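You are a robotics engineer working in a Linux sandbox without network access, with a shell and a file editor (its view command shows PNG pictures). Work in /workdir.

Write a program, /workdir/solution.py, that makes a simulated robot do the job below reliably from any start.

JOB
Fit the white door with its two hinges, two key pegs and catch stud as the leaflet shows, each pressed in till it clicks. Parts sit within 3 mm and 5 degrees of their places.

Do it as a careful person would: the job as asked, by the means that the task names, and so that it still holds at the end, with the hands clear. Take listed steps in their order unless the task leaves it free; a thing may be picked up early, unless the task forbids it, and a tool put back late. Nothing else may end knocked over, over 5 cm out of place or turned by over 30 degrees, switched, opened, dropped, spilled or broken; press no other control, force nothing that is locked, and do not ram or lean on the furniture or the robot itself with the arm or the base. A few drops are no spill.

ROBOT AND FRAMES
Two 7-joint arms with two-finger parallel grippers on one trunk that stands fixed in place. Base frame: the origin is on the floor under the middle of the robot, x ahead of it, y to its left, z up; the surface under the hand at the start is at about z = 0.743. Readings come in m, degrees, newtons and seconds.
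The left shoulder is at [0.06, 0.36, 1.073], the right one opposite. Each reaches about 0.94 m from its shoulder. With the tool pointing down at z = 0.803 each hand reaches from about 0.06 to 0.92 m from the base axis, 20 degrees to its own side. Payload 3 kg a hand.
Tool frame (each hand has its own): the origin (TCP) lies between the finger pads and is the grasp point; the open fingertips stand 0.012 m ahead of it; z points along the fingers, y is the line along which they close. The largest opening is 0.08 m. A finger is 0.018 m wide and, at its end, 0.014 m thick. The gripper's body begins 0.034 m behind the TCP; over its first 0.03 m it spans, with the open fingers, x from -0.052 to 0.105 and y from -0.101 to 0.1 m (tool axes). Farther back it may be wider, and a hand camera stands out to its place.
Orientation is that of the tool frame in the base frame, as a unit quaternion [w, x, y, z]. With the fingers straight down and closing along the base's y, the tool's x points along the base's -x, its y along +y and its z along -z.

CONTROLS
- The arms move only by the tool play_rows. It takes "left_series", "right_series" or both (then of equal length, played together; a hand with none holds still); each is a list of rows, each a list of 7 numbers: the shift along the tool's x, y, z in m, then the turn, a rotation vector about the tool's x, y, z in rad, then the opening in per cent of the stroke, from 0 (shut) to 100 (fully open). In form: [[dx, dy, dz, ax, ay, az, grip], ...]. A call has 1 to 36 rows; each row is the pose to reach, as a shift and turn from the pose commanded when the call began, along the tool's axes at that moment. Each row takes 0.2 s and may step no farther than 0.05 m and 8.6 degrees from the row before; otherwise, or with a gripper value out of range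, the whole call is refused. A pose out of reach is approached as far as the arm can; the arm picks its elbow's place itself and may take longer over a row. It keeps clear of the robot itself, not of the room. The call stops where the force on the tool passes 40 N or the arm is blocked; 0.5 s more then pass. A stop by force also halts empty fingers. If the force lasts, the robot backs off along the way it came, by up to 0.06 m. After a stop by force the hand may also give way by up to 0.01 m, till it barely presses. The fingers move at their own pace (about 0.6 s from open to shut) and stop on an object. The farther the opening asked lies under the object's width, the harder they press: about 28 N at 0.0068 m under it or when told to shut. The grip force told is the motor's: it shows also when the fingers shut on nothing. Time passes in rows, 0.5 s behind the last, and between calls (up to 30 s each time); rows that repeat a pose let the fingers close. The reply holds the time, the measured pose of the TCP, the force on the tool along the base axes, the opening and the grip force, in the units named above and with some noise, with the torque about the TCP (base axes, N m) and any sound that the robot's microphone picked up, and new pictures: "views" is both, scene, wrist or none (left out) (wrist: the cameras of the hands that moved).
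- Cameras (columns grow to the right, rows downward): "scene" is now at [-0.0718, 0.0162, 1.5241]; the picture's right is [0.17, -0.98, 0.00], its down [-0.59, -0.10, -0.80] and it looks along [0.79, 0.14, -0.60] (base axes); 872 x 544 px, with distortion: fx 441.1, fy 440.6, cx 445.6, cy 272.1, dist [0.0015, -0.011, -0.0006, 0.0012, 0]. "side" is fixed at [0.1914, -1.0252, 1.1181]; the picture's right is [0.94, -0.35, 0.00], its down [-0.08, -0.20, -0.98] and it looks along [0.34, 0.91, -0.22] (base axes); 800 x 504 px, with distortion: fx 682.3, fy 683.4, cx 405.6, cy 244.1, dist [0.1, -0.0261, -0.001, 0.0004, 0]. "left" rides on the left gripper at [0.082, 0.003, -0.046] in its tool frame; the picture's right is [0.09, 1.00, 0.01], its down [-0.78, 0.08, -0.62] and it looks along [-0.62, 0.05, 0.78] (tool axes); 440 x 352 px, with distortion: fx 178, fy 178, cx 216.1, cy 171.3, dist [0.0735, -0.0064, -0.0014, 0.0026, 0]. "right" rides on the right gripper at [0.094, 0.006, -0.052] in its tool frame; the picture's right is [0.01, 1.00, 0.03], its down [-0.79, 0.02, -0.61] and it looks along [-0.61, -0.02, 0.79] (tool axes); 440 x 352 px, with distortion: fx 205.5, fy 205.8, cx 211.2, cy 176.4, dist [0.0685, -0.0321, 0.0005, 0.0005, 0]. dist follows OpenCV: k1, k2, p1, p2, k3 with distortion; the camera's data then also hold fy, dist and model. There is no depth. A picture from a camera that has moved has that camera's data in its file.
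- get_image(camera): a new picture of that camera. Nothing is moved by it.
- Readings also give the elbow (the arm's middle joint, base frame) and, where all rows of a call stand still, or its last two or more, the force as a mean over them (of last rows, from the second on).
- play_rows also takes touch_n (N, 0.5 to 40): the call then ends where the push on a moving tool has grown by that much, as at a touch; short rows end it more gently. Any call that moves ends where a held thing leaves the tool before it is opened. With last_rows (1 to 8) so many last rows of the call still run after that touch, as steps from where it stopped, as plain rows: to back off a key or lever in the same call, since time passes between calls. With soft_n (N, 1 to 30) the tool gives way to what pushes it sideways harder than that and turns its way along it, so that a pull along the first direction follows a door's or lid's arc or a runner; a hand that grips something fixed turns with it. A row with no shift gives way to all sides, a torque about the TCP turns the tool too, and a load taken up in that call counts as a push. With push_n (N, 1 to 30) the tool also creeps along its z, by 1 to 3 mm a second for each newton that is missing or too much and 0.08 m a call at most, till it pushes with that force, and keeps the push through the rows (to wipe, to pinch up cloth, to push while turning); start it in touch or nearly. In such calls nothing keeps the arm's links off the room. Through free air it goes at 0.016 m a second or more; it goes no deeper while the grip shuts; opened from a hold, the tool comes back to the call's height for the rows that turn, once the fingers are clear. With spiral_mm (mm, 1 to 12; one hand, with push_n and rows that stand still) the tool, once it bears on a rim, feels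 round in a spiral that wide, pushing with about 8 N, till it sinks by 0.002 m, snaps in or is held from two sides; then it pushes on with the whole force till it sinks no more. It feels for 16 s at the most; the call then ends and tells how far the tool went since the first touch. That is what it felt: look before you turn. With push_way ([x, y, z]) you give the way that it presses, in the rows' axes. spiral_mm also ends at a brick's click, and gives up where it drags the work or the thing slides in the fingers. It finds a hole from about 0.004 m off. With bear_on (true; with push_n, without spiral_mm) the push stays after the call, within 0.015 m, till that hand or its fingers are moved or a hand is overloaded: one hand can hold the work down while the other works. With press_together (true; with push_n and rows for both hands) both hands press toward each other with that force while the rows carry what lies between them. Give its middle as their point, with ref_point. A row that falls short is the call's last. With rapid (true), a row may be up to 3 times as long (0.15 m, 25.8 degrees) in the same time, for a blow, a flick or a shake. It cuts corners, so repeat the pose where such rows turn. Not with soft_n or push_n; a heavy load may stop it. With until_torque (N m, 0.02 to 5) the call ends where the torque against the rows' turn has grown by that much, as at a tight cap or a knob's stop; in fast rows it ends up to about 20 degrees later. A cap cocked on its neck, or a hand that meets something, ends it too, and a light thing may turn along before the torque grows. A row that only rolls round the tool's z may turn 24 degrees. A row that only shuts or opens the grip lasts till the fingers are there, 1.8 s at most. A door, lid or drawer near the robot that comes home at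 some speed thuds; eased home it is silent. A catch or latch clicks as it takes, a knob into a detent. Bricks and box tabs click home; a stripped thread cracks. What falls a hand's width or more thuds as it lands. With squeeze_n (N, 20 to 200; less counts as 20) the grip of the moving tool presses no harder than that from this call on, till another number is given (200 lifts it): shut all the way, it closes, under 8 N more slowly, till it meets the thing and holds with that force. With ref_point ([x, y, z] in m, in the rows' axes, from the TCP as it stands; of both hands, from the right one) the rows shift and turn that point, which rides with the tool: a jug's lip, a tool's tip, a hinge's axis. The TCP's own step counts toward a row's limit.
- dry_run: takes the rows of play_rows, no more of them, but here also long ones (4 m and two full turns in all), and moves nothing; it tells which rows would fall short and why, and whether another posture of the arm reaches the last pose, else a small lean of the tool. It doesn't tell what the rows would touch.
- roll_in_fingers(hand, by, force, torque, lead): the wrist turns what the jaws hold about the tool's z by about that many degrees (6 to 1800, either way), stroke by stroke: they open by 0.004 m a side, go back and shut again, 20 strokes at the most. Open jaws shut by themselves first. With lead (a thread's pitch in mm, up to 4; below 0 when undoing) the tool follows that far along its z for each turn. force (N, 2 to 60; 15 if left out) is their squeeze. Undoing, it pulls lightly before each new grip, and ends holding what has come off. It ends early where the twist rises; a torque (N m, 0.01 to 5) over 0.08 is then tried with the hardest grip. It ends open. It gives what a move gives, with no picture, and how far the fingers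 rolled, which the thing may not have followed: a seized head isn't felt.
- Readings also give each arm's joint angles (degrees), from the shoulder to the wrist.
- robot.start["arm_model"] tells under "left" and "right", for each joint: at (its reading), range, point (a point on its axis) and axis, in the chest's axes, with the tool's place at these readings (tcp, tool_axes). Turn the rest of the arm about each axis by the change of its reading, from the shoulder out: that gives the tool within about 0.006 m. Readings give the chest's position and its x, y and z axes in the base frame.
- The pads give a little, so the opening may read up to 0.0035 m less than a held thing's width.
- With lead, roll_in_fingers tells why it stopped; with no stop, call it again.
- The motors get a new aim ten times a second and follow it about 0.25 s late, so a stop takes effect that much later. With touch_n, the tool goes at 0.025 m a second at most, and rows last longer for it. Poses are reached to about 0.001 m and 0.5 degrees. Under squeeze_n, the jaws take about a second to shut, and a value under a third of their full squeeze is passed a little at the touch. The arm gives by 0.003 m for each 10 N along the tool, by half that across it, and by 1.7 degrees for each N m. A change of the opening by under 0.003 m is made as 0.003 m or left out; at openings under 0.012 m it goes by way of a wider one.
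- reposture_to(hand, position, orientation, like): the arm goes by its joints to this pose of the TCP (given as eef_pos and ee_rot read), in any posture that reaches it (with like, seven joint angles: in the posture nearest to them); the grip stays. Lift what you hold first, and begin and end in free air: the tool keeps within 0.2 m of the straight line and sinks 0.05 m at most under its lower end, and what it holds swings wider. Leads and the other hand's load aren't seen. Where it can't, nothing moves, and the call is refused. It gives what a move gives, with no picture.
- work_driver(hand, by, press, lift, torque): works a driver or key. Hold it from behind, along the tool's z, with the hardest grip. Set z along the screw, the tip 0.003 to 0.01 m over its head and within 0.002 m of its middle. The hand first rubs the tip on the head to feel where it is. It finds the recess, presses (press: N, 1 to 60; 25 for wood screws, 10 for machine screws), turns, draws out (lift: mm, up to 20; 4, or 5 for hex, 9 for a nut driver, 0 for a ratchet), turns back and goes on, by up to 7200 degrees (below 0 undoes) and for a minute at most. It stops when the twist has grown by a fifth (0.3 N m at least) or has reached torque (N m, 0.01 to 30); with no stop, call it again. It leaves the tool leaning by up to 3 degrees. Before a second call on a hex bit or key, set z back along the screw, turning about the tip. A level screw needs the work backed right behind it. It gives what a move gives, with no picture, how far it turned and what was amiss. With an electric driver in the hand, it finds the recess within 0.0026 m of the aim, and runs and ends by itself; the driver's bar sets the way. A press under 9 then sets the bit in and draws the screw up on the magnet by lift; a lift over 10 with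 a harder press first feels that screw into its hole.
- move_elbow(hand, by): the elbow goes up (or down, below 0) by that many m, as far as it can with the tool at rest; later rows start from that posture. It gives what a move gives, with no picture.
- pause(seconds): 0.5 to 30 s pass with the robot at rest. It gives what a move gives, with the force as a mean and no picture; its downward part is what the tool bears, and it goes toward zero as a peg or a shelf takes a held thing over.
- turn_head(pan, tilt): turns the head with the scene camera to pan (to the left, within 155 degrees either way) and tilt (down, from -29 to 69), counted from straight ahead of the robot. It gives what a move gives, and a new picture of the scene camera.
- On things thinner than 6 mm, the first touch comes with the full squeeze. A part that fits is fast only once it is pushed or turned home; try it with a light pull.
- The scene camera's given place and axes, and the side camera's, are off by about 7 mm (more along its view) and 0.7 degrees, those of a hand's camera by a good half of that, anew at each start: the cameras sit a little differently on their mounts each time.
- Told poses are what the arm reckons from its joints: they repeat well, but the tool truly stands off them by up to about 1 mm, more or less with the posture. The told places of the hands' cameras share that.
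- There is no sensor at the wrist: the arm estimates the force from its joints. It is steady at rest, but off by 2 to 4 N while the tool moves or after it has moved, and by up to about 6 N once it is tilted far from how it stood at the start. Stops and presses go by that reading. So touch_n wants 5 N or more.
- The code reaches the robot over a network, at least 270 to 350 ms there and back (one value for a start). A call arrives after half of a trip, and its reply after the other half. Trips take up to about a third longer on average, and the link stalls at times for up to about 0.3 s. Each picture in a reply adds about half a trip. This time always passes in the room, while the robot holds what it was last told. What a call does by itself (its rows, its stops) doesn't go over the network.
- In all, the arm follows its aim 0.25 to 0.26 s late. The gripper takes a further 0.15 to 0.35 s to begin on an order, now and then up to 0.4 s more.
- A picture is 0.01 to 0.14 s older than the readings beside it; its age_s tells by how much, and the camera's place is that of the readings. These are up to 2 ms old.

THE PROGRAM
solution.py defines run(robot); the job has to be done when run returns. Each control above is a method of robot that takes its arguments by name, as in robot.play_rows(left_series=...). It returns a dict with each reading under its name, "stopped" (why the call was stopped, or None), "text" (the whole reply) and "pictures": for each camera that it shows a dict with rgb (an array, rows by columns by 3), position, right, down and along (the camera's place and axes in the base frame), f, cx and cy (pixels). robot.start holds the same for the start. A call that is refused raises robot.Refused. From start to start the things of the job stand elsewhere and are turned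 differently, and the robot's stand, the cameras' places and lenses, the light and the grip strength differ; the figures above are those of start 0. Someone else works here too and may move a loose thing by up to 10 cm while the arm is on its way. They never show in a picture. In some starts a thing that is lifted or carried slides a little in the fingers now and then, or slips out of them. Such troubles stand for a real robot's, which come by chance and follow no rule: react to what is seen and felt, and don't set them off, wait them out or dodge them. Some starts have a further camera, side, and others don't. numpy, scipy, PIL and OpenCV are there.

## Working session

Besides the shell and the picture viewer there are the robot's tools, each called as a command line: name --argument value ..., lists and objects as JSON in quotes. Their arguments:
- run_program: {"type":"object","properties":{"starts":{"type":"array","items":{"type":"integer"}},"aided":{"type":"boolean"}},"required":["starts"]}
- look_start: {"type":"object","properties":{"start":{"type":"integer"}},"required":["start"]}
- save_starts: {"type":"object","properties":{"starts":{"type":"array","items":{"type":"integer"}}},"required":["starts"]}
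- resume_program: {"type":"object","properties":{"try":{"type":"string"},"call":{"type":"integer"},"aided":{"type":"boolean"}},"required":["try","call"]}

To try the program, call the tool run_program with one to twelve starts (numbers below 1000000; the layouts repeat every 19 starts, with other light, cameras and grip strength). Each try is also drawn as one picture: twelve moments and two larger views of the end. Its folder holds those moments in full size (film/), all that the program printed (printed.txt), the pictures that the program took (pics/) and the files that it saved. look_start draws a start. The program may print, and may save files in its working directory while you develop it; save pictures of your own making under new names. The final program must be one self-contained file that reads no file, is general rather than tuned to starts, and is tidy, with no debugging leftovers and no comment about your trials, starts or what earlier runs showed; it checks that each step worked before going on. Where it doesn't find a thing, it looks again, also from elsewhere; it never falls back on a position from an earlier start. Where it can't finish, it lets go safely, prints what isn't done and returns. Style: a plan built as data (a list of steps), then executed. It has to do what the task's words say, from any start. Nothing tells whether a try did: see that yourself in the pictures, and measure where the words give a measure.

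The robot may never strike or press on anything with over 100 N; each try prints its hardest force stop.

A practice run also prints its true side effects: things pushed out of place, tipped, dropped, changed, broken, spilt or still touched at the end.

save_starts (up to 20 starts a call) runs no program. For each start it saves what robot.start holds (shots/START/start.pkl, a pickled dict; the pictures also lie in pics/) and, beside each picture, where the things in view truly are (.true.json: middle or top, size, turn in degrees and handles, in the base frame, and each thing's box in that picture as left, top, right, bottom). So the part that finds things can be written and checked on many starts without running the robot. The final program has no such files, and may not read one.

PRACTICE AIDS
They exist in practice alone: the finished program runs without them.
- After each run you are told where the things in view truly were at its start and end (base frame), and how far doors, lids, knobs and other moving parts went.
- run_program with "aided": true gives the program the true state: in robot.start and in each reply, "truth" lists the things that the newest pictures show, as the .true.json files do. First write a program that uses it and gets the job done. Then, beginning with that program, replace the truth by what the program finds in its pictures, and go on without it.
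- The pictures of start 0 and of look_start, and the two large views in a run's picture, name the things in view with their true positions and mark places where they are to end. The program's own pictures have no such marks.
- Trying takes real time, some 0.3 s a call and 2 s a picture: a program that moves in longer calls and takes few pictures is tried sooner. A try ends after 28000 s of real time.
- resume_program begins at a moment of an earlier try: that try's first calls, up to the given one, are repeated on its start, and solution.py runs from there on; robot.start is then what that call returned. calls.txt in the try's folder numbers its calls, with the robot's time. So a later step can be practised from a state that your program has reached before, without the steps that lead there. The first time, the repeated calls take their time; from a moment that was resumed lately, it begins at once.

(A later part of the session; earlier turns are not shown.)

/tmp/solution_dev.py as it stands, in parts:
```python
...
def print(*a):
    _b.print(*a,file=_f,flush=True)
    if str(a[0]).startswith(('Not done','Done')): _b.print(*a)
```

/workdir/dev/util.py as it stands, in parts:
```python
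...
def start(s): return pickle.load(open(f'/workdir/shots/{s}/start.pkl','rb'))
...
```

```bash
cd /workdir; cat src/a_base.py | head -60; grep -n "#" solution.py | cut -c1-130; awk '{printf "%s:%.1f%s ", $1, $2-p, ($4=="play_rows"?"":"R"); p=$2}' runs/036_start2022/calls.txt | fold -w 200
```

```text
"""Fits a key cupboard door with its catch stud, two key pegs and two cup hinges.

All work is reckoned in the bench frame, which is measured anew from the door's holes:
its origin is on the table under the door's middle, x points to the hinge side, z up.
A part's own frame has z along its axis, from the end that goes into the door.
"""
import itertools
import re
from dataclasses import dataclass, replace

import cv2
import numpy as np
from scipy import ndimage
from scipy.optimize import least_squares
from scipy.spatial.transform import Rotation

MM = 0.001
X, Y, Z = np.eye(3)


class Trouble(Exception):
    """A step did not go as planned."""


# ---------------------------------------------------------------- geometry

def shift(x=0.0, y=0.0, z=0.0):
    pose = np.eye(4)
    pose[:3, 3] = x, y, z
    return pose


def turn(axis, degrees):
    pose = np.eye(4)
    pose[:3, :3] = cv2.Rodrigues(np.asarray(axis, float) * np.radians(degrees))[0]
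    return pose


def nudge(six):
    """The pose made of a shift in mm and a rotation vector in degrees."""
    pose = turn(six[3:], 1.0)
    pose[:3, 3] = np.asarray(six[:3]) * MM
    return pose


def inverse(pose):
    return np.linalg.inv(pose)


def apply(pose, points):
    """Points (n, 3) carried by one pose, or by each pose of a stack."""
    points = np.asarray(points, float)
    if pose.ndim == 2:
        return points @ pose[:3, :3].T + pose[:3, 3]
    return points @ pose[:, :3, :3].transpose(0, 2, 1) + pose[:, None, :3, 3]


def rotvec(pose):
    return Rotation.from_matrix(pose[..., :3, :3]).as_rotvec()

25:# ---------------------------------------------------------------- geometry
136:# ---------------------------------------------------------------- the door, its bench and the fittings
287:# ---------------------------------------------------------------- the arms
364:    # readings
395:    # kinematics
440:    # collisions
577:    # moves
686:# ---------------------------------------------------------------- pictures
751:# ---------------------------------------------------------------- finding the door
862:# ---------------------------------------------------------------- finding the fittings
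1182:# ---------------------------------------------------------------- the work cell
1327:# ---------------------------------------------------------------- grips, and how to get from one to the next
1550:# ---------------------------------------------------------------- handling a part
1936:# ---------------------------------------------------------------- the plan
1:1.7 2:2.3 3:1.5R 4:4.9R 5:1.3 6:2.2R 7:1.3 8:1.9R 9:1.3 10:3.2R 11:1.3 12:3.2R 13:1.2 14:6.2R 15:1.4 16:2.8R 17:1.2 18:4.0 19:2.0R 20:3.0 21:3.1 22:2.2 23:1.5 24:1.7 25:5.7R 26:3.6R 27:1.3 28:1.6R 2
9:1.3 30:3.1R 31:1.2 32:3.1R 33:1.3 34:6.2R 35:1.2 36:2.8R 37:1.3 38:3.8 39:2.1R 40:2.8 41:3.2 42:2.3 43:1.4 44:1.9 45:4.3R 46:1.3 47:2.1R 48:1.2 49:2.9R 50:1.3 51:2.4R 52:1.3 53:1.9R 54:1.2 55:2.4R 5
6:1.2 57:4.4R 58:3.9R 59:1.3 60:2.0R 61:1.3 62:2.8R 63:1.2 64:2.4R 65:1.3 66:2.3R 67:1.3 68:2.4R 69:1.3 70:24.1R 71:1.2 72:3.6R 73:1.4 74:1.9 75:1.9R 76:1.2 77:2.1 78:3.2 79:1.9 80:3.3 81:3.2 82:1.6R 
83:1.9R 84:2.1R 85:1.5R 86:1.2 87:2.1 88:1.2 89:3.3 90:2.0 91:2.1 92:1.8 93:1.7R 94:1.7R 95:1.7R 96:1.5R 97:2.6 98:4.0 99:2.3 100:2.3 101:2.2 102:2.1 103:2.0 104:6.4 105:2.4R 106:1.3 107:2.2 108:1.2R 
109:1.2 110:2.2 111:3.2 112:1.6 113:2.9 114:3.2 115:2.3R 116:2.9 117:3.2 118:2.3 119:1.9 120:2.0 121:3.9R 122:4.5R 123:1.2 124:3.7R 125:1.2 126:2.0 127:2.3R 128:1.2 129:2.4 130:3.0 131:1.7 132:2.7 133
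:3.3 134:1.2R 135:1.5R 136:1.5R 137:1.5R 138:1.5R 139:1.0R 140:1.3 141:2.1 142:1.5 143:2.1 144:2.1 145:2.3 146:2.3 147:2.2 148:2.0 149:2.0 150:2.1 151:4.6 152:4.4R 153:4.3R 154:1.3 155:2.2 156:1.2R 15
7:1.3 158:2.1 159:3.1 160:1.8 161:2.0 162:3.3 163:5.0R 164:2.8 165:3.3 166:1.8 167:1.9 168:2.1 169:1.7 170:3.7R 171:3.9R 172:1.4 173:4.9R 174:1.3 175:2.0 176:3.7R 177:1.2 178:2.3 179:3.1 180:1.9 181:2
.6 182:3.3 183:2.7R 184:2.3R 185:1.3 186:2.0 187:1.5 188:3.5 189:2.2 190:2.5 191:2.2 192:2.0 193:2.5 194:2.1 195:13.0 196:2.0R 197:2.5R 198:2.1 199:3.8 200:1.8R 201:1.3 202:3.9 203:3.1 204:1.6 205:2.7
 206:3.3 207:1.9R 208:2.1R 209:2.1R 210:1.6R 211:3.0 212:3.7 213:2.1 214:1.7 215:2.1 216:1.7 217:4.3R 218:4.6R 219:1.2 220:4.9R 221:1.2 222:4.1 223:1.9R 224:1.3 225:4.2 226:3.1 227:1.7 228:2.9 229:3.2
 230:4.7R 231:1.8 232:1.4 233:4.8 234:2.3 235:2.3 236:2.0 237:2.3 238:2.1 239:8.0 240:4.7R 241:4.5R 242:1.2 243:3.3 244:1.4R 245:1.3 246:3.7 247:3.0 248:1.7 249:2.6 250:3.3 251:2.6R 252:2.9 253:3.2 25
4:2.0 255:1.9 256:2.2 257:2.1 258:1.3R 259:1.3 260:3.7 261:2.0R 262:1.3 263:3.7 264:3.0 265:1.7 266:2.9 267:3.3 268:3.1R 269:2.8R 270:2.9 271:3.6 272:2.3 273:1.9 274:2.0 275:2.0 276:2.3R 277:2.9R 278:
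2.8R 279:2.0R 280:1.3 281:3.4R 282:1.2 283:4.0 284:2.1R 285:1.3 286:4.0 287:3.0 288:1.6 289:2.4 290:3.3 291:2.5R 292:2.2R 293:1.7 294:1.3 295:4.7 296:2.2 297:2.2 298:2.3 299:2.1 300:2.0 301:2.1 302:5.
0R 
```

```bash
cd /workdir; cmp solution.py /tmp/final_036.py && echo same
python - <<'X'
import re
s=open('/tmp/chk.py').read()
new='''D={3015:((.74,.003,.751,-96),[(.637,.014,.768),(.704,.007,.775),(.774,-.001,.775),(.827,-.137,.793),(.855,.121,.793)]),
3016:((.787,.058,.743,-88),[(.684,.055,.759),(.751,.057,.766),(.821,.059,.766),(.892,-.069,.784),(.885,.191,.784)]),
3017:((.715,-.085,.75,-104),[(.615,-.061,.767),(.68,-.076,.774),(.748,-.093,.774),(.783,-.235,.792),(.844,.018,.792)]),
3018:((.741,.193,.746,-83),[(.64,.18,.762),(.706,.188,.77),(.775,.198,.769),(.825,.335,.787),(.859,.078,.787)]),
3019:((.692,.219,.742,-82),[(.591,.205,.758),(.657,.214,.765),(.727,.224,.765),(.775,.362,.783),(.812,.105,.783)]),
3020:((.7,.21,.745,-82),[(.599,.196,.761),(.665,.205,.768),(.734,.215,.768),(.819,.096,.786),(.783,.353,.786)]),
2024:((.723,.172,.751,-84),[(.621,.163,.768),(.757,.176,.775),(.687,.169,.775),(.812,.312,.793),(.837,.053,.793)]),
2025:((.741,.024,.746,-97),[(.638,.037,.763),(.705,.028,.77),(.774,.02,.77),(.826,-.117,.788),(.857,.141,.788)]),
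2026:((.699,.148,.758,-83),[(.597,.135,.775),(.732,.152,.782),(.663,.143,.782),(.816,.031,.8),(.783,.289,.8)]),
2027:((.74,.003,.751,-96),[(.637,.014,.768),(.773,-.001,.775),(.704,.007,.775),(.826,-.138,.793),(.855,.121,.793)]),
2028:((.787,.058,.743,-88),[(.684,.054,.759),(.751,.056,.766),(.821,.058,.766),(.892,-.07,.784),(.885,.19,.784)]),
2029:((.715,-.085,.75,-104),[(.615,-.06,.767),(.68,-.076,.775),(.748,-.093,.774),(.783,-.235,.792),(.844,.018,.792)])}
'''
exec(s[:s.index('D={')]+new+s[s.index('H=np'):])
X
cat > solution.py <<'X'
def run(robot):
    t = robot.start['text']
    print([l for l in t.split('\n') if not l.startswith(('left_', 'right_', 'chest', 'head', 'left j', 'right j')) or 'ft_force' in l])
X
```

```text
same
3015 [1.7 1.2 0.9 1.3 0.8] [0, 1, 2, 3, 4]
3016 [1.3 1.4 1.4 2.3 1.1] [0, 1, 2, 3, 4]
3017 [1.3 1.2 1.1 0.9 2.5] [0, 1, 2, 3, 4]
3018 [0.8 0.8 1.4 2.2 1.9] [0, 1, 2, 3, 4]
3019 [0.5 1.1 1.1 1.1 1.2] [0, 1, 2, 3, 4]
3020 [0.5 1.1 1.2 1.3 1.1] [0, 1, 2, 3, 4]
2024 [1.8 0.9 1.4 0.7 1.6] [0, 1, 2, 3, 4]
2025 [1.9 1.3 1.8 1.  1.6] [0, 1, 2, 3, 4]
2026 [1.1 1.8 1.5 0.7 2. ] [0, 1, 2, 3, 4]
2027 [1.7 1.8 1.2 2.6 0.8] [0, 1, 2, 3, 4]
2028 [1.3 1.6 1.9 2.8 1.8] [0, 1, 2, 3, 4]
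2029 [1.2 1.5 1.1 0.9 2.5] [0, 1, 2, 3, 4]
```

resume_program --try "036_start2022" --call 150

```text
start 2022: the program ran to its end; ended at 359 s after 0 calls; force stops 1, the hardest at 40 N; side effects: none; picture: runs/038_start2022/film.png
truly, at the start (base frame, m): catch stud middle [0.608, -0.313, 0.755], turned 137.0 degrees; key peg middle [0.753, -0.25, 0.756], turned -126.0 degrees; key peg middle [0.699, -0.344, 0.756], turned -9.0 degrees; cup hinge middle [0.69, 0.321, 0.756], turned -54.0 degrees; cup hinge middle [0.821, 0.291, 0.756], turned 123.0 degrees; key cupboard door middle [0.753, 0.001, 0.756], turned -96.0 degrees
truly, at the end (base frame, m): catch stud middle [0.651, 0.012, 0.772], turned 172.0 degrees; key peg middle [0.753, -0.25, 0.756], turned -126.0 degrees; key peg middle [0.787, -0.003, 0.779], turned 114.0 degrees; cup hinge middle [0.69, 0.321, 0.756], turned -54.0 degrees; cup hinge middle [0.821, 0.291, 0.756], turned 123.0 degrees; key cupboard door middle [0.752, 0.001, 0.756], turned -96.0 degrees; fittings leaflet middle [1.051, 0.082, 0.879], turned -105.0 degrees
['clock: 358.6', 'left_ft_force: [0.6, -0.6, -0.1]', 'right_ft_force: [0.4, -0.9, 0.9]', 'stops so far: 1, the hardest at 40 N']
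```

resume_program --try "036_start2022" --call 147

```text
start 2022: the program ran to its end; ended at 353 s after 0 calls; force stops 1, the hardest at 40 N; side effects: kd peg1 is still touched; picture: runs/039_start2022/film.png
truly, at the start (base frame, m): catch stud middle [0.608, -0.313, 0.755], turned 137.0 degrees; key peg middle [0.753, -0.25, 0.756], turned -126.0 degrees; key peg middle [0.699, -0.344, 0.756], turned -9.0 degrees; cup hinge middle [0.69, 0.321, 0.756], turned -54.0 degrees; cup hinge middle [0.821, 0.291, 0.756], turned 123.0 degrees; key cupboard door middle [0.753, 0.001, 0.756], turned -96.0 degrees
truly, at the end (base frame, m): catch stud middle [0.652, 0.011, 0.772], turned 172.0 degrees; key peg middle [0.753, -0.25, 0.756], turned -126.0 degrees; key peg middle [0.788, -0.003, 0.779], turned 114.0 degrees; cup hinge middle [0.69, 0.321, 0.756], turned -54.0 degrees; cup hinge middle [0.821, 0.291, 0.756], turned 123.0 degrees; key cupboard door middle [0.754, 0.0, 0.756], turned -96.0 degrees; fittings leaflet middle [1.051, 0.082, 0.879], turned -105.0 degrees
['clock: 352.5', 'left_ft_force: [7.0, -4.8, 23.0]', 'right_ft_force: [0.3, -1.0, 1.0]', 'heard: snap', 'stops so far: 1, the hardest at 40 N']
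```

resume_program --try "036_start2022" --call 142

```text
start 2022: the program ran to its end; ended at 342 s after 0 calls; force stops 1, the hardest at 40 N; side effects: kd peg1 is still touched; picture: runs/040_start2022/film.png
truly, at the start (base frame, m): catch stud middle [0.608, -0.313, 0.755], turned 137.0 degrees; key peg middle [0.753, -0.25, 0.756], turned -126.0 degrees; key peg middle [0.699, -0.344, 0.756], turned -9.0 degrees; cup hinge middle [0.69, 0.321, 0.756], turned -54.0 degrees; cup hinge middle [0.821, 0.291, 0.756], turned 123.0 degrees; key cupboard door middle [0.753, 0.001, 0.756], turned -96.0 degrees
truly, at the end (base frame, m): catch stud middle [0.652, 0.012, 0.772], turned 172.0 degrees; key peg middle [0.753, -0.25, 0.756], turned -126.0 degrees; key peg middle [0.788, -0.004, 0.794], turned 114.0 degrees; cup hinge middle [0.69, 0.321, 0.756], turned -54.0 degrees; cup hinge middle [0.821, 0.291, 0.756], turned 123.0 degrees; key cupboard door middle [0.753, 0.0, 0.756], turned -96.0 degrees; fittings leaflet middle [1.051, 0.082, 0.879], turned -105.0 degrees
['clock: 341.5', 'left_ft_force: [0.5, -0.9, 2.8]', 'right_ft_force: [0.4, -0.9, 1.0]', 'stops so far: 1, the hardest at 40 N']
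```

```bash
cd /workdir; awk '{printf "%s:%.1f%s ", $1, $2-p, ($4=="play_rows"?"":"R"); p=$2}' runs/037_start2028/calls.txt | fold -s -w 200
```

```text
1:2.5 2:1.8 3:1.3R 4:5.3R 5:1.2 6:2.8R 7:1.2 8:1.8R 9:1.2 10:3.4R 11:1.2 12:2.9R 13:1.2 14:5.9R 15:1.2 16:2.4R 17:1.2 18:4.0 19:1.4R 20:2.8 21:3.3 22:2.2 23:1.4 24:1.6 25:6.0R 26:3.4R 27:1.2 28:1.7R 
29:1.3 30:3.1R 31:1.2 32:3.0R 33:1.2 34:6.3R 35:1.2 36:2.7R 37:1.3 38:3.8 39:2.0R 40:2.8 41:3.1 42:2.2 43:1.4 44:1.6 45:4.1R 46:1.2 47:2.1R 48:1.2 49:2.8R 50:1.2 51:2.3R 52:1.2 53:2.7R 54:1.2 55:2.2R 
56:1.2 57:4.1R 58:3.8R 59:1.2 60:2.1R 61:1.2 62:3.0R 63:1.2 64:2.4R 65:1.2 66:1.9R 67:1.2 68:2.6R 69:1.2 70:23.7R 71:1.2 72:5.1R 73:1.2 74:1.9 75:2.8R 76:1.2 77:2.0 78:3.0 79:1.6 80:2.9 81:3.2 
82:2.2R 83:1.9R 84:2.0R 85:1.4R 86:1.2 87:2.0 88:1.2 89:3.0 90:1.5 91:2.0 92:2.0 93:2.0 94:1.2R 95:1.5R 96:1.4R 97:1.2R 98:2.5 99:3.9 100:2.2 101:2.2 102:2.0 103:2.0 104:5.5 105:5.8R 106:1.2 107:2.1 
108:1.5R 109:1.4R 110:1.2 111:2.2 112:3.0 113:1.8 114:2.6 115:3.2 116:2.9R 117:2.8 118:3.3 119:2.0 120:1.6 121:2.0 122:4.0R 123:1.7R 124:2.2R 125:2.4R 126:2.0R 127:1.2 128:3.5R 129:1.2 130:2.1 
131:2.0R 132:1.2 133:2.1 134:3.0 135:1.8 136:3.0 137:3.2 138:1.1R 139:1.4R 140:1.4R 141:1.4R 142:1.5R 143:1.0R 144:1.2 145:2.0 146:1.2 147:3.3 148:2.2 149:2.2 150:2.0 151:2.4 152:2.0 153:3.6 154:4.2R 
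155:4.2R 156:1.2 157:1.9 158:1.5R 159:1.2 160:2.1 161:3.0 162:1.8 163:3.0 164:3.2 165:2.2R 166:2.8 167:3.1 168:2.2 169:1.8 170:2.0 171:1.7 172:3.6R 173:3.9R 174:1.2 175:5.0R 176:1.2 177:1.9 178:3.5R 
179:1.2 180:2.1 181:3.0 182:1.6 183:2.6 184:3.2 185:2.6R 186:2.3R 187:1.2 188:2.0 189:1.4 190:3.6 191:2.2 192:2.2 193:2.0 194:2.2 195:2.0 196:11.2 197:1.6R 198:1.5R 199:1.5R 200:1.5R 201:1.2 202:3.5 
203:1.8R 204:1.2 205:3.4 206:3.0 207:1.8 208:3.3 209:3.2 210:1.6R 211:1.7R 212:1.6R 213:1.3R 214:2.8 215:3.5 216:1.8 217:1.8 218:2.0 219:1.4 220:4.0R 221:4.8R 222:1.1 223:2.2R 224:2.0R 225:1.2 
226:3.5 227:2.4R 228:3.4R 229:3.4R 230:2.1R 231:1.2 232:4.0 233:3.0 234:1.8 235:2.6 236:3.2 237:2.1R 238:2.3R 239:2.0R 240:2.3R 241:2.0R 242:1.8R 243:1.7 244:1.4 245:2.8 246:2.0 247:2.2 248:2.2 
249:2.2 250:2.0 251:2.5 252:2.0 253:6.1 254:4.4R 255:3.9R 256:1.2 257:3.3 258:1.3R 259:1.2 260:3.0 261:3.0 262:1.7 263:2.8 264:3.2 265:1.5R 266:1.5R 267:2.8 268:3.3 269:1.8 270:1.6 271:2.0 272:1.9 
273:1.5R 274:1.2 275:4.0 276:2.0R 277:1.2 278:3.7 279:3.0 280:1.6 281:2.6 282:3.2 283:3.2R 284:2.7R 285:2.8 286:3.6 287:2.2 288:1.8 289:2.0 290:1.5 291:2.1R 292:2.7R 293:2.8R 294:1.8R 295:1.2 
296:3.3R 297:1.2 298:4.2 299:1.5R 300:1.4R 301:1.2 302:4.2 303:3.0 304:1.6 305:2.7 306:3.2 307:0.9R 308:1.8 309:3.3R 310:1.2 311:2.0R 312:1.2 313:2.2R 314:1.2 315:2.3R 316:1.2 317:1.8R 318:1.2 
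319:2.1R 320:1.2 321:2.1 322:3.7R 323:4.0R 324:1.2 325:2.3R 326:1.2 327:2.9R 328:1.2 329:2.6R 330:1.2 331:1.9R 332:1.2 333:2.5R 334:1.2 335:26.2R 336:5.1R 337:1.2 338:3.3R 339:1.2 340:4.1 341:1.5R 
342:1.7R 343:1.2 344:4.0 345:3.0 346:1.8 347:2.8 348:3.2 349:2.1R 350:2.0R 351:1.7 352:1.3 353:4.6 354:2.2 355:2.2 356:2.0 357:2.4 358:2.0 359:4.4R 
```

resume_program --try "036_start2022" --call 103

```text
start 2022: the program ran to its end; ended at 253 s after 0 calls; force stops 1, the hardest at 40 N; side effects: none; picture: runs/041_start2022/film.png
truly, at the start (base frame, m): catch stud middle [0.608, -0.313, 0.755], turned 137.0 degrees; key peg middle [0.753, -0.25, 0.756], turned -126.0 degrees; key peg middle [0.699, -0.344, 0.756], turned -9.0 degrees; cup hinge middle [0.69, 0.321, 0.756], turned -54.0 degrees; cup hinge middle [0.821, 0.291, 0.756], turned 123.0 degrees; key cupboard door middle [0.753, 0.001, 0.756], turned -96.0 degrees
truly, at the end (base frame, m): catch stud middle [0.652, 0.012, 0.772], turned 172.0 degrees; key peg middle [0.753, -0.25, 0.756], turned -126.0 degrees; key peg middle [0.699, -0.344, 0.756], turned -9.0 degrees; cup hinge middle [0.69, 0.321, 0.756], turned -54.0 degrees; cup hinge middle [0.821, 0.291, 0.756], turned 123.0 degrees; key cupboard door middle [0.753, 0.001, 0.756], turned -96.0 degrees; fittings leaflet middle [1.051, 0.082, 0.879], turned -105.0 degrees
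['clock: 252.9', 'left_ft_force: [0.1, -1.6, 2.4]', 'right_ft_force: [0.2, -0.4, 0.2]', 'stops so far: 1, the hardest at 40 N']
```

resume_program --try "036_start2022" --call 132

```text
start 2022: the program ran to its end; ended at 325 s after 0 calls; force stops 0; side effects: kd peg1 is still touched; picture: runs/042_start2022/film.png
truly, at the start (base frame, m): catch stud middle [0.608, -0.313, 0.755], turned 137.0 degrees; key peg middle [0.753, -0.25, 0.756], turned -126.0 degrees; key peg middle [0.699, -0.344, 0.756], turned -9.0 degrees; cup hinge middle [0.69, 0.321, 0.756], turned -54.0 degrees; cup hinge middle [0.821, 0.291, 0.756], turned 123.0 degrees; key cupboard door middle [0.753, 0.001, 0.756], turned -96.0 degrees
truly, at the end (base frame, m): catch stud middle [0.652, 0.012, 0.772], turned 172.0 degrees; key peg middle [0.753, -0.25, 0.756], turned -126.0 degrees; key peg middle [0.711, -0.085, 0.768], turned 54.0 degrees; cup hinge middle [0.69, 0.321, 0.756], turned -54.0 degrees; cup hinge middle [0.821, 0.291, 0.756], turned 123.0 degrees; key cupboard door middle [0.753, 0.0, 0.756], turned -96.0 degrees; fittings leaflet middle [1.051, 0.082, 0.879], turned -105.0 degrees
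['clock: 325.1', 'left_ft_force: [-0.1, -2.3, 3.1]', 'right_ft_force: [0.3, -1.3, 1.4]', 'stops so far: 1, the hardest at 40 N']
```

resume_program --try "036_start2022" --call 101

```text
start 2022: the program ran to its end; ended at 249 s after 0 calls; force stops 1, the hardest at 40 N; side effects: kd stud is still touched; picture: runs/043_start2022/film.png
truly, at the start (base frame, m): catch stud middle [0.608, -0.313, 0.755], turned 137.0 degrees; key peg middle [0.753, -0.25, 0.756], turned -126.0 degrees; key peg middle [0.699, -0.344, 0.756], turned -9.0 degrees; cup hinge middle [0.69, 0.321, 0.756], turned -54.0 degrees; cup hinge middle [0.821, 0.291, 0.756], turned 123.0 degrees; key cupboard door middle [0.753, 0.001, 0.756], turned -96.0 degrees
truly, at the end (base frame, m): catch stud middle [0.652, 0.012, 0.772], turned 172.0 degrees; key peg middle [0.753, -0.25, 0.756], turned -126.0 degrees; key peg middle [0.699, -0.344, 0.756], turned -9.0 degrees; cup hinge middle [0.69, 0.321, 0.756], turned -54.0 degrees; cup hinge middle [0.821, 0.291, 0.756], turned 123.0 degrees; key cupboard door middle [0.753, 0.001, 0.756], turned -96.0 degrees; fittings leaflet middle [1.051, 0.082, 0.879], turned -105.0 degrees
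['clock: 248.8', 'left_ft_force: [-0.2, -1.1, 2.8]', 'right_ft_force: [0.8, 0.8, 24.4]', 'heard: snap', 'stops so far: 1, the hardest at 40 N']
```

resume_program --try "036_start2022" --call 81

```text
start 2022: the program ran to its end; ended at 208 s after 0 calls; force stops 1, the hardest at 40 N; side effects: kd stud is still touched; picture: runs/044_start2022/film.png
truly, at the start (base frame, m): catch stud middle [0.608, -0.313, 0.755], turned 137.0 degrees; key peg middle [0.753, -0.25, 0.756], turned -126.0 degrees; key peg middle [0.699, -0.344, 0.756], turned -9.0 degrees; cup hinge middle [0.69, 0.321, 0.756], turned -54.0 degrees; cup hinge middle [0.821, 0.291, 0.756], turned 123.0 degrees; key cupboard door middle [0.753, 0.001, 0.756], turned -96.0 degrees
truly, at the end (base frame, m): catch stud middle [0.607, -0.313, 0.8], turned 176.0 degrees; key peg middle [0.753, -0.25, 0.756], turned -126.0 degrees; key peg middle [0.699, -0.344, 0.756], turned -9.0 degrees; cup hinge middle [0.69, 0.321, 0.756], turned -54.0 degrees; cup hinge middle [0.821, 0.291, 0.756], turned 123.0 degrees; key cupboard door middle [0.753, 0.0, 0.756], turned -96.0 degrees
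['clock: 208.0', 'left_ft_force: [-1.4, -1.0, 0.4]', 'right_ft_force: [1.1, -2.5, 0.1]', 'stops so far: 1, the hardest at 40 N']
```

resume_program --try "036_start2022" --call 80

```text
start 2022: the program ran to its end; ended at 205 s after 0 calls; force stops 1, the hardest at 40 N; side effects: kd stud is still touched; picture: runs/045_start2022/film.png
truly, at the start (base frame, m): catch stud middle [0.608, -0.313, 0.755], turned 137.0 degrees; key peg middle [0.753, -0.25, 0.756], turned -126.0 degrees; key peg middle [0.699, -0.344, 0.756], turned -9.0 degrees; cup hinge middle [0.69, 0.321, 0.756], turned -54.0 degrees; cup hinge middle [0.821, 0.291, 0.756], turned 123.0 degrees; key cupboard door middle [0.753, 0.001, 0.756], turned -96.0 degrees
truly, at the end (base frame, m): catch stud middle [0.607, -0.312, 0.755], turned 158.0 degrees; key peg middle [0.753, -0.25, 0.756], turned -126.0 degrees; key peg middle [0.699, -0.344, 0.756], turned -9.0 degrees; cup hinge middle [0.69, 0.321, 0.756], turned -54.0 degrees; cup hinge middle [0.821, 0.291, 0.756], turned 123.0 degrees; key cupboard door middle [0.753, 0.0, 0.756], turned -96.0 degrees
['clock: 204.8', 'left_ft_force: [-0.7, -1.2, 0.3]', 'right_ft_force: [0.4, -1.7, 2.2]', 'stops so far: 1, the hardest at 40 N']
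```

resume_program --try "036_start2022" --call 44

```text
start 2022: the program ran to its end; ended at 108 s after 0 calls; force stops 1, the hardest at 40 N; side effects: none; picture: runs/046_start2022/film.png
truly, at the start (base frame, m): catch stud middle [0.608, -0.313, 0.755], turned 137.0 degrees; key peg middle [0.753, -0.25, 0.756], turned -126.0 degrees; key peg middle [0.699, -0.344, 0.756], turned -9.0 degrees; cup hinge middle [0.69, 0.321, 0.756], turned -54.0 degrees; cup hinge middle [0.821, 0.291, 0.756], turned 123.0 degrees; key cupboard door middle [0.753, 0.001, 0.756], turned -96.0 degrees
truly, at the end (base frame, m): catch stud middle [0.608, -0.313, 0.755], turned 137.0 degrees; key peg middle [0.753, -0.25, 0.756], turned -126.0 degrees; key peg middle [0.699, -0.344, 0.756], turned -9.0 degrees; cup hinge middle [0.69, 0.321, 0.756], turned -54.0 degrees; cup hinge middle [0.821, 0.291, 0.756], turned 123.0 degrees; key cupboard door middle [0.753, 0.0, 0.756], turned -96.0 degrees; fittings leaflet middle [1.051, 0.082, 0.879], turned -105.0 degrees
['clock: 107.6', 'left_ft_force: [0.1, -0.6, 1.0]', 'right_ft_force: [-1.2, -0.8, 1.0]', 'stops so far: 1, the hardest at 40 N']
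```

resume_program --try "037_start2028" --call 80

```text
start 2028: the program ran to its end; ended at 203 s after 0 calls; force stops 0; side effects: kd stud is still touched; picture: runs/047_start2028/film.png
truly, at the start (base frame, m): catch stud middle [0.856, -0.348, 0.742], turned -160.0 degrees; key peg middle [0.836, -0.187, 0.743], turned -125.0 degrees; key peg middle [0.912, -0.188, 0.743], turned -65.0 degrees; cup hinge middle [0.735, 0.403, 0.743], turned -89.0 degrees; cup hinge middle [0.803, 0.437, 0.743], turned -153.0 degrees; key cupboard door middle [0.787, 0.058, 0.743], turned -88.0 degrees
truly, at the end (base frame, m): catch stud middle [0.855, -0.348, 0.742], turned -139.0 degrees; key peg middle [0.836, -0.187, 0.743], turned -125.0 degrees; key peg middle [0.912, -0.188, 0.743], turned -65.0 degrees; cup hinge middle [0.735, 0.403, 0.743], turned -89.0 degrees; cup hinge middle [0.803, 0.437, 0.743], turned -153.0 degrees; key cupboard door middle [0.787, 0.058, 0.743], turned -88.0 degrees
['clock: 202.8', 'left_ft_force: [-1.2, 1.4, 0.3]', 'right_ft_force: [0.3, 0.7, -1.1]']
```

resume_program --try "036_start2022" --call 21

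```text
start 2022: the program ran to its end; ended at 51 s after 0 calls; force stops 0; side effects: kd door is still touched; picture: runs/048_start2022/film.png
truly, at the start (base frame, m): catch stud middle [0.608, -0.313, 0.755], turned 137.0 degrees; key peg middle [0.753, -0.25, 0.756], turned -126.0 degrees; key peg middle [0.699, -0.344, 0.756], turned -9.0 degrees; cup hinge middle [0.69, 0.321, 0.756], turned -54.0 degrees; cup hinge middle [0.821, 0.291, 0.756], turned 123.0 degrees; key cupboard door middle [0.753, 0.001, 0.756], turned -96.0 degrees
truly, at the end (base frame, m): catch stud middle [0.608, -0.313, 0.755], turned 137.0 degrees; key peg middle [0.753, -0.25, 0.756], turned -126.0 degrees; key peg middle [0.699, -0.344, 0.756], turned -9.0 degrees; cup hinge middle [0.69, 0.321, 0.756], turned -54.0 degrees; cup hinge middle [0.821, 0.291, 0.756], turned 123.0 degrees; key cupboard door middle [0.753, 0.001, 0.756], turned -96.0 degrees; fittings leaflet middle [1.051, 0.082, 0.879], turned -105.0 degrees
['clock: 51.0', 'left_ft_force: [2.1, -1.3, 2.1]', 'right_ft_force: [-0.1, -1.4, 2.3]', "stopped in row 11 (right hand): the force on the tool changed by as much as was asked; the commanded pose now lies on the row's line, as far along as the tool got"]
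```

resume_program --try "036_start2022" --call 40

```text
start 2022: the program ran to its end; ended at 99 s after 0 calls; force stops 0; side effects: none; picture: runs/049_start2022/film.png
truly, at the start (base frame, m): catch stud middle [0.608, -0.313, 0.755], turned 137.0 degrees; key peg middle [0.753, -0.25, 0.756], turned -126.0 degrees; key peg middle [0.699, -0.344, 0.756], turned -9.0 degrees; cup hinge middle [0.69, 0.321, 0.756], turned -54.0 degrees; cup hinge middle [0.821, 0.291, 0.756], turned 123.0 degrees; key cupboard door middle [0.753, 0.001, 0.756], turned -96.0 degrees
truly, at the end (base frame, m): catch stud middle [0.608, -0.313, 0.755], turned 137.0 degrees; key peg middle [0.753, -0.25, 0.756], turned -126.0 degrees; key peg middle [0.699, -0.344, 0.756], turned -9.0 degrees; cup hinge middle [0.69, 0.321, 0.756], turned -54.0 degrees; cup hinge middle [0.821, 0.291, 0.756], turned 123.0 degrees; key cupboard door middle [0.753, 0.0, 0.756], turned -96.0 degrees; fittings leaflet middle [1.051, 0.082, 0.879], turned -105.0 degrees
['clock: 98.8', 'left_ft_force: [-1.2, -0.6, 2.2]', 'right_ft_force: [-0.5, -0.4, 1.0]']
```

resume_program --try "037_start2028" --call 249

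```text
start 2028: the program ran to its end; ended at 593 s after 0 calls; force stops 0; side effects: kd hinge0 is still touched; picture: runs/050_start2028/film.png
truly, at the start (base frame, m): catch stud middle [0.856, -0.348, 0.742], turned -160.0 degrees; key peg middle [0.836, -0.187, 0.743], turned -125.0 degrees; key peg middle [0.912, -0.188, 0.743], turned -65.0 degrees; cup hinge middle [0.735, 0.403, 0.743], turned -89.0 degrees; cup hinge middle [0.803, 0.437, 0.743], turned -153.0 degrees; key cupboard door middle [0.787, 0.058, 0.743], turned -88.0 degrees
truly, at the end (base frame, m): catch stud middle [0.685, 0.054, 0.759], turned 174.0 degrees; key peg middle [0.752, 0.056, 0.766], turned 149.0 degrees; key peg middle [0.822, 0.058, 0.77], turned 92.0 degrees; cup hinge middle [0.886, -0.071, 0.795], turned -88.0 degrees; cup hinge middle [0.803, 0.437, 0.743], turned -153.0 degrees; key cupboard door middle [0.787, 0.057, 0.743], turned -88.0 degrees; fittings leaflet middle [1.104, 0.05, 0.866], turned -82.0 degrees
['clock: 593.2', 'left_ft_force: [-1.4, 0.0, 0.8]', 'right_ft_force: [6.9, -1.7, 22.5]']
```

resume_program --try "036_start2022" --call 41

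```text
start 2022: the program ran to its end; ended at 102 s after 0 calls; force stops 1, the hardest at 40 N; side effects: kd door is still touched; picture: runs/051_start2022/film.png
truly, at the start (base frame, m): catch stud middle [0.608, -0.313, 0.755], turned 137.0 degrees; key peg middle [0.753, -0.25, 0.756], turned -126.0 degrees; key peg middle [0.699, -0.344, 0.756], turned -9.0 degrees; cup hinge middle [0.69, 0.321, 0.756], turned -54.0 degrees; cup hinge middle [0.821, 0.291, 0.756], turned 123.0 degrees; key cupboard door middle [0.753, 0.001, 0.756], turned -96.0 degrees
truly, at the end (base frame, m): catch stud middle [0.608, -0.313, 0.755], turned 137.0 degrees; key peg middle [0.753, -0.25, 0.756], turned -126.0 degrees; key peg middle [0.699, -0.344, 0.756], turned -9.0 degrees; cup hinge middle [0.69, 0.321, 0.756], turned -54.0 degrees; cup hinge middle [0.821, 0.291, 0.756], turned 123.0 degrees; key cupboard door middle [0.753, 0.0, 0.756], turned -96.0 degrees; fittings leaflet middle [1.051, 0.082, 0.879], turned -105.0 degrees
['clock: 102.0', 'left_ft_force: [0.6, -1.0, 2.0]', 'right_ft_force: [-1.0, -0.4, 1.1]', 'stops so far: 1, the hardest at 40 N', 'stopped in row 12 (left hand): the force on the tool passed its limit at 40 N (the readings are from after the stop); the commanded pose is now the measured one']
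```

resume_program --try "036_start2022" --call 42

```text
start 2022: the program ran to its end; ended at 104 s after 0 calls; force stops 1, the hardest at 40 N; side effects: kd door is still touched; picture: runs/052_start2022/film.png
truly, at the start (base frame, m): catch stud middle [0.608, -0.313, 0.755], turned 137.0 degrees; key peg middle [0.753, -0.25, 0.756], turned -126.0 degrees; key peg middle [0.699, -0.344, 0.756], turned -9.0 degrees; cup hinge middle [0.69, 0.321, 0.756], turned -54.0 degrees; cup hinge middle [0.821, 0.291, 0.756], turned 123.0 degrees; key cupboard door middle [0.753, 0.001, 0.756], turned -96.0 degrees
truly, at the end (base frame, m): catch stud middle [0.608, -0.313, 0.755], turned 137.0 degrees; key peg middle [0.753, -0.25, 0.756], turned -126.0 degrees; key peg middle [0.699, -0.344, 0.756], turned -9.0 degrees; cup hinge middle [0.69, 0.321, 0.756], turned -54.0 degrees; cup hinge middle [0.821, 0.291, 0.756], turned 123.0 degrees; key cupboard door middle [0.753, 0.0, 0.756], turned -96.0 degrees; fittings leaflet middle [1.051, 0.082, 0.879], turned -105.0 degrees
['clock: 104.3', 'left_ft_force: [-0.2, -1.4, 7.3]', 'right_ft_force: [-1.0, -0.5, 1.1]', 'stops so far: 1, the hardest at 40 N']
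```

resume_program --try "037_start2028" --call 250

```text
start 2028: the program ran to its end; ended at 595 s after 0 calls; force stops 0; side effects: kd hinge0 is still touched; picture: runs/053_start2028/film.png
truly, at the start (base frame, m): catch stud middle [0.856, -0.348, 0.742], turned -160.0 degrees; key peg middle [0.836, -0.187, 0.743], turned -125.0 degrees; key peg middle [0.912, -0.188, 0.743], turned -65.0 degrees; cup hinge middle [0.735, 0.403, 0.743], turned -89.0 degrees; cup hinge middle [0.803, 0.437, 0.743], turned -153.0 degrees; key cupboard door middle [0.787, 0.058, 0.743], turned -88.0 degrees
truly, at the end (base frame, m): catch stud middle [0.685, 0.054, 0.759], turned 174.0 degrees; key peg middle [0.752, 0.056, 0.766], turned 149.0 degrees; key peg middle [0.822, 0.058, 0.77], turned 92.0 degrees; cup hinge middle [0.886, -0.071, 0.795], turned -88.0 degrees; cup hinge middle [0.803, 0.437, 0.743], turned -153.0 degrees; key cupboard door middle [0.787, 0.057, 0.743], turned -88.0 degrees; fittings leaflet middle [1.104, 0.05, 0.866], turned -82.0 degrees
['clock: 595.2', 'left_ft_force: [-1.4, 0.0, 0.7]', 'right_ft_force: [3.1, -0.4, 3.6]']
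```

resume_program --try "037_start2028" --call 286

```text
start 2028: the program ran to its end; ended at 690 s after 0 calls; force stops 0; side effects: none; picture: runs/054_start2028/film.png
truly, at the start (base frame, m): catch stud middle [0.856, -0.348, 0.742], turned -160.0 degrees; key peg middle [0.836, -0.187, 0.743], turned -125.0 degrees; key peg middle [0.912, -0.188, 0.743], turned -65.0 degrees; cup hinge middle [0.735, 0.403, 0.743], turned -89.0 degrees; cup hinge middle [0.803, 0.437, 0.743], turned -153.0 degrees; key cupboard door middle [0.787, 0.058, 0.743], turned -88.0 degrees
truly, at the end (base frame, m): catch stud middle [0.685, 0.054, 0.759], turned 174.0 degrees; key peg middle [0.752, 0.056, 0.766], turned 149.0 degrees; key peg middle [0.822, 0.058, 0.77], turned 92.0 degrees; cup hinge middle [0.94, -0.06, 0.758], turned -78.0 degrees; cup hinge middle [0.781, 0.308, 0.743], turned -165.0 degrees; key cupboard door middle [0.787, 0.057, 0.743], turned -88.0 degrees; fittings leaflet middle [1.104, 0.05, 0.866], turned -82.0 degrees
['clock: 689.8', 'left_ft_force: [1.1, 0.0, 0.0]', 'right_ft_force: [1.0, 0.6, -0.9]']
```

resume_program --try "037_start2028" --call 353

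```text
start 2028: the program ran to its end; ended at 863 s after 0 calls; force stops 0; side effects: none; picture: runs/055_start2028/film.png
truly, at the start (base frame, m): catch stud middle [0.856, -0.348, 0.742], turned -160.0 degrees; key peg middle [0.836, -0.187, 0.743], turned -125.0 degrees; key peg middle [0.912, -0.188, 0.743], turned -65.0 degrees; cup hinge middle [0.735, 0.403, 0.743], turned -89.0 degrees; cup hinge middle [0.803, 0.437, 0.743], turned -153.0 degrees; key cupboard door middle [0.787, 0.058, 0.743], turned -88.0 degrees
truly, at the end (base frame, m): catch stud middle [0.685, 0.054, 0.759], turned 174.0 degrees; key peg middle [0.752, 0.056, 0.766], turned 149.0 degrees; key peg middle [0.822, 0.058, 0.77], turned 92.0 degrees; cup hinge middle [0.94, -0.06, 0.758], turned -78.0 degrees; cup hinge middle [0.781, 0.308, 0.743], turned -165.0 degrees; key cupboard door middle [0.787, 0.057, 0.743], turned -88.0 degrees; fittings leaflet middle [1.104, 0.05, 0.866], turned -82.0 degrees
['clock: 862.6', 'left_ft_force: [-0.7, -0.8, 0.7]', 'right_ft_force: [0.7, 0.3, -1.0]']
```

resume_program --try "037_start2028" --call 356

```text
start 2028: the program ran to its end; ended at 869 s after 0 calls; force stops 0; side effects: kd door is still touched; picture: runs/056_start2028/film.png
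truly, at the start (base frame, m): catch stud middle [0.856, -0.348, 0.742], turned -160.0 degrees; key peg middle [0.836, -0.187, 0.743], turned -125.0 degrees; key peg middle [0.912, -0.188, 0.743], turned -65.0 degrees; cup hinge middle [0.735, 0.403, 0.743], turned -89.0 degrees; cup hinge middle [0.803, 0.437, 0.743], turned -153.0 degrees; key cupboard door middle [0.787, 0.058, 0.743], turned -88.0 degrees
truly, at the end (base frame, m): catch stud middle [0.685, 0.054, 0.759], turned 174.0 degrees; key peg middle [0.751, 0.056, 0.766], turned 150.0 degrees; key peg middle [0.821, 0.058, 0.77], turned 92.0 degrees; cup hinge middle [0.94, -0.06, 0.758], turned -78.0 degrees; cup hinge middle [0.781, 0.308, 0.743], turned -165.0 degrees; key cupboard door middle [0.787, 0.057, 0.743], turned -88.0 degrees; fittings leaflet middle [1.104, 0.05, 0.866], turned -82.0 degrees
['clock: 869.1', 'left_ft_force: [1.4, -3.4, 4.4]', 'right_ft_force: [0.8, 0.0, -1.0]']
```

```bash
cd /workdir; cp /tmp/final_036.py solution.py; cmp solution.py runs/037_start2028/solution.py && cmp solution.py runs/036_start2012/solution.py && echo "identical to the tested file"; grep -nE "open\(|pickle|truth|note\(|_BIAS|print\(" solution.py; tail -42 solution.py
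```

```text
identical to the tested file
1964:            print(f'{title}: {trouble}')
1973:            print('Not done:', ', '.join(step[0] for step in PLAN[k:] if step[1] is not withdraw))
1975:    print('Done: all five fittings have clicked home.')


# ---------------------------------------------------------------- the plan

PLAN = [
    ('find the door', find_door),
    ('look at the door from above', check_door),
    ('measure the door with the right hand', measure_door, 'right'),
    ('measure the door with the left hand', measure_door, 'left'),
    ('find the fittings', survey),
    ('fit the catch stud', fit, STUD, STUD_HOLE),
    ('fit the far key peg', fit, PEG, PEG_HOLES[0]),
    ('fit the near key peg', fit, PEG, PEG_HOLES[1]),
    ('fit the right hinge', fit, HINGE, CUP_HOLES[0]),
    ('fit the left hinge', fit, HINGE, CUP_HOLES[1]),
    ('make sure that all is home', secure),
    ('take the hands away', withdraw),
]
ATTEMPTS = 8


def attempt(cell, title, action, arguments):
    """Does one step, beginning it anew after trouble; tells whether it got done."""
    for again in range(ATTEMPTS):
        try:
            if again:
                let_go(cell)
            action(cell, *arguments)
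            return True
        except (Trouble, cell.robot.Refused, np.linalg.LinAlgError, cv2.error) as trouble:
            print(f'{title}: {trouble}')
    return False


def run(robot):
    cell = Cell(robot)
    for k, (title, action, *arguments) in enumerate(PLAN):
        if not attempt(cell, title, action, arguments):
            attempt(cell, 'take the hands away', withdraw, [])
            print('Not done:', ', '.join(step[0] for step in PLAN[k:] if step[1] is not withdraw))
            return
    print('Done: all five fittings have clicked home.')
```

View /workdir/runs/037_start2028/film.png

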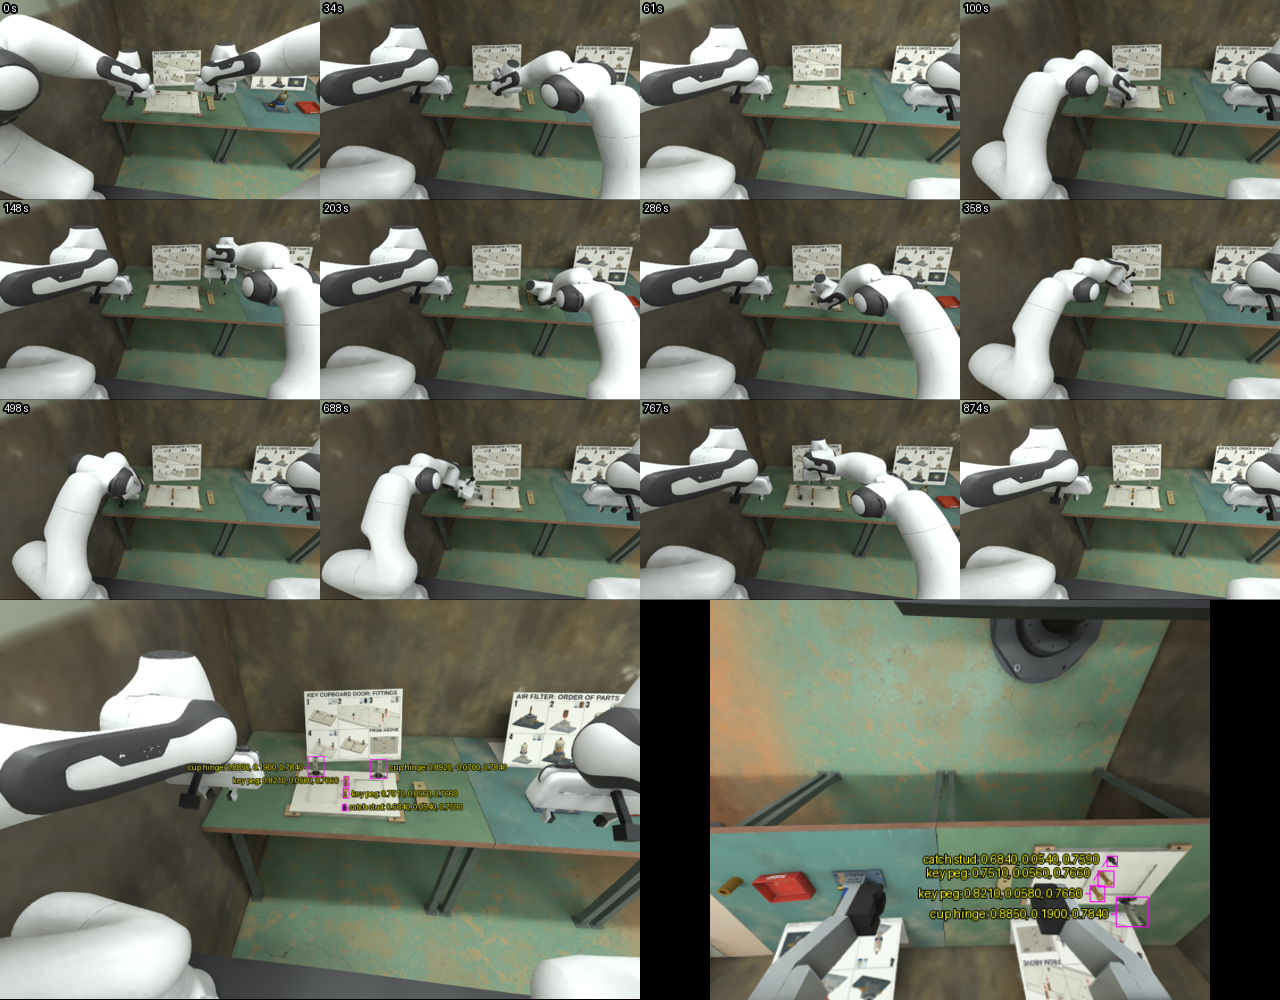

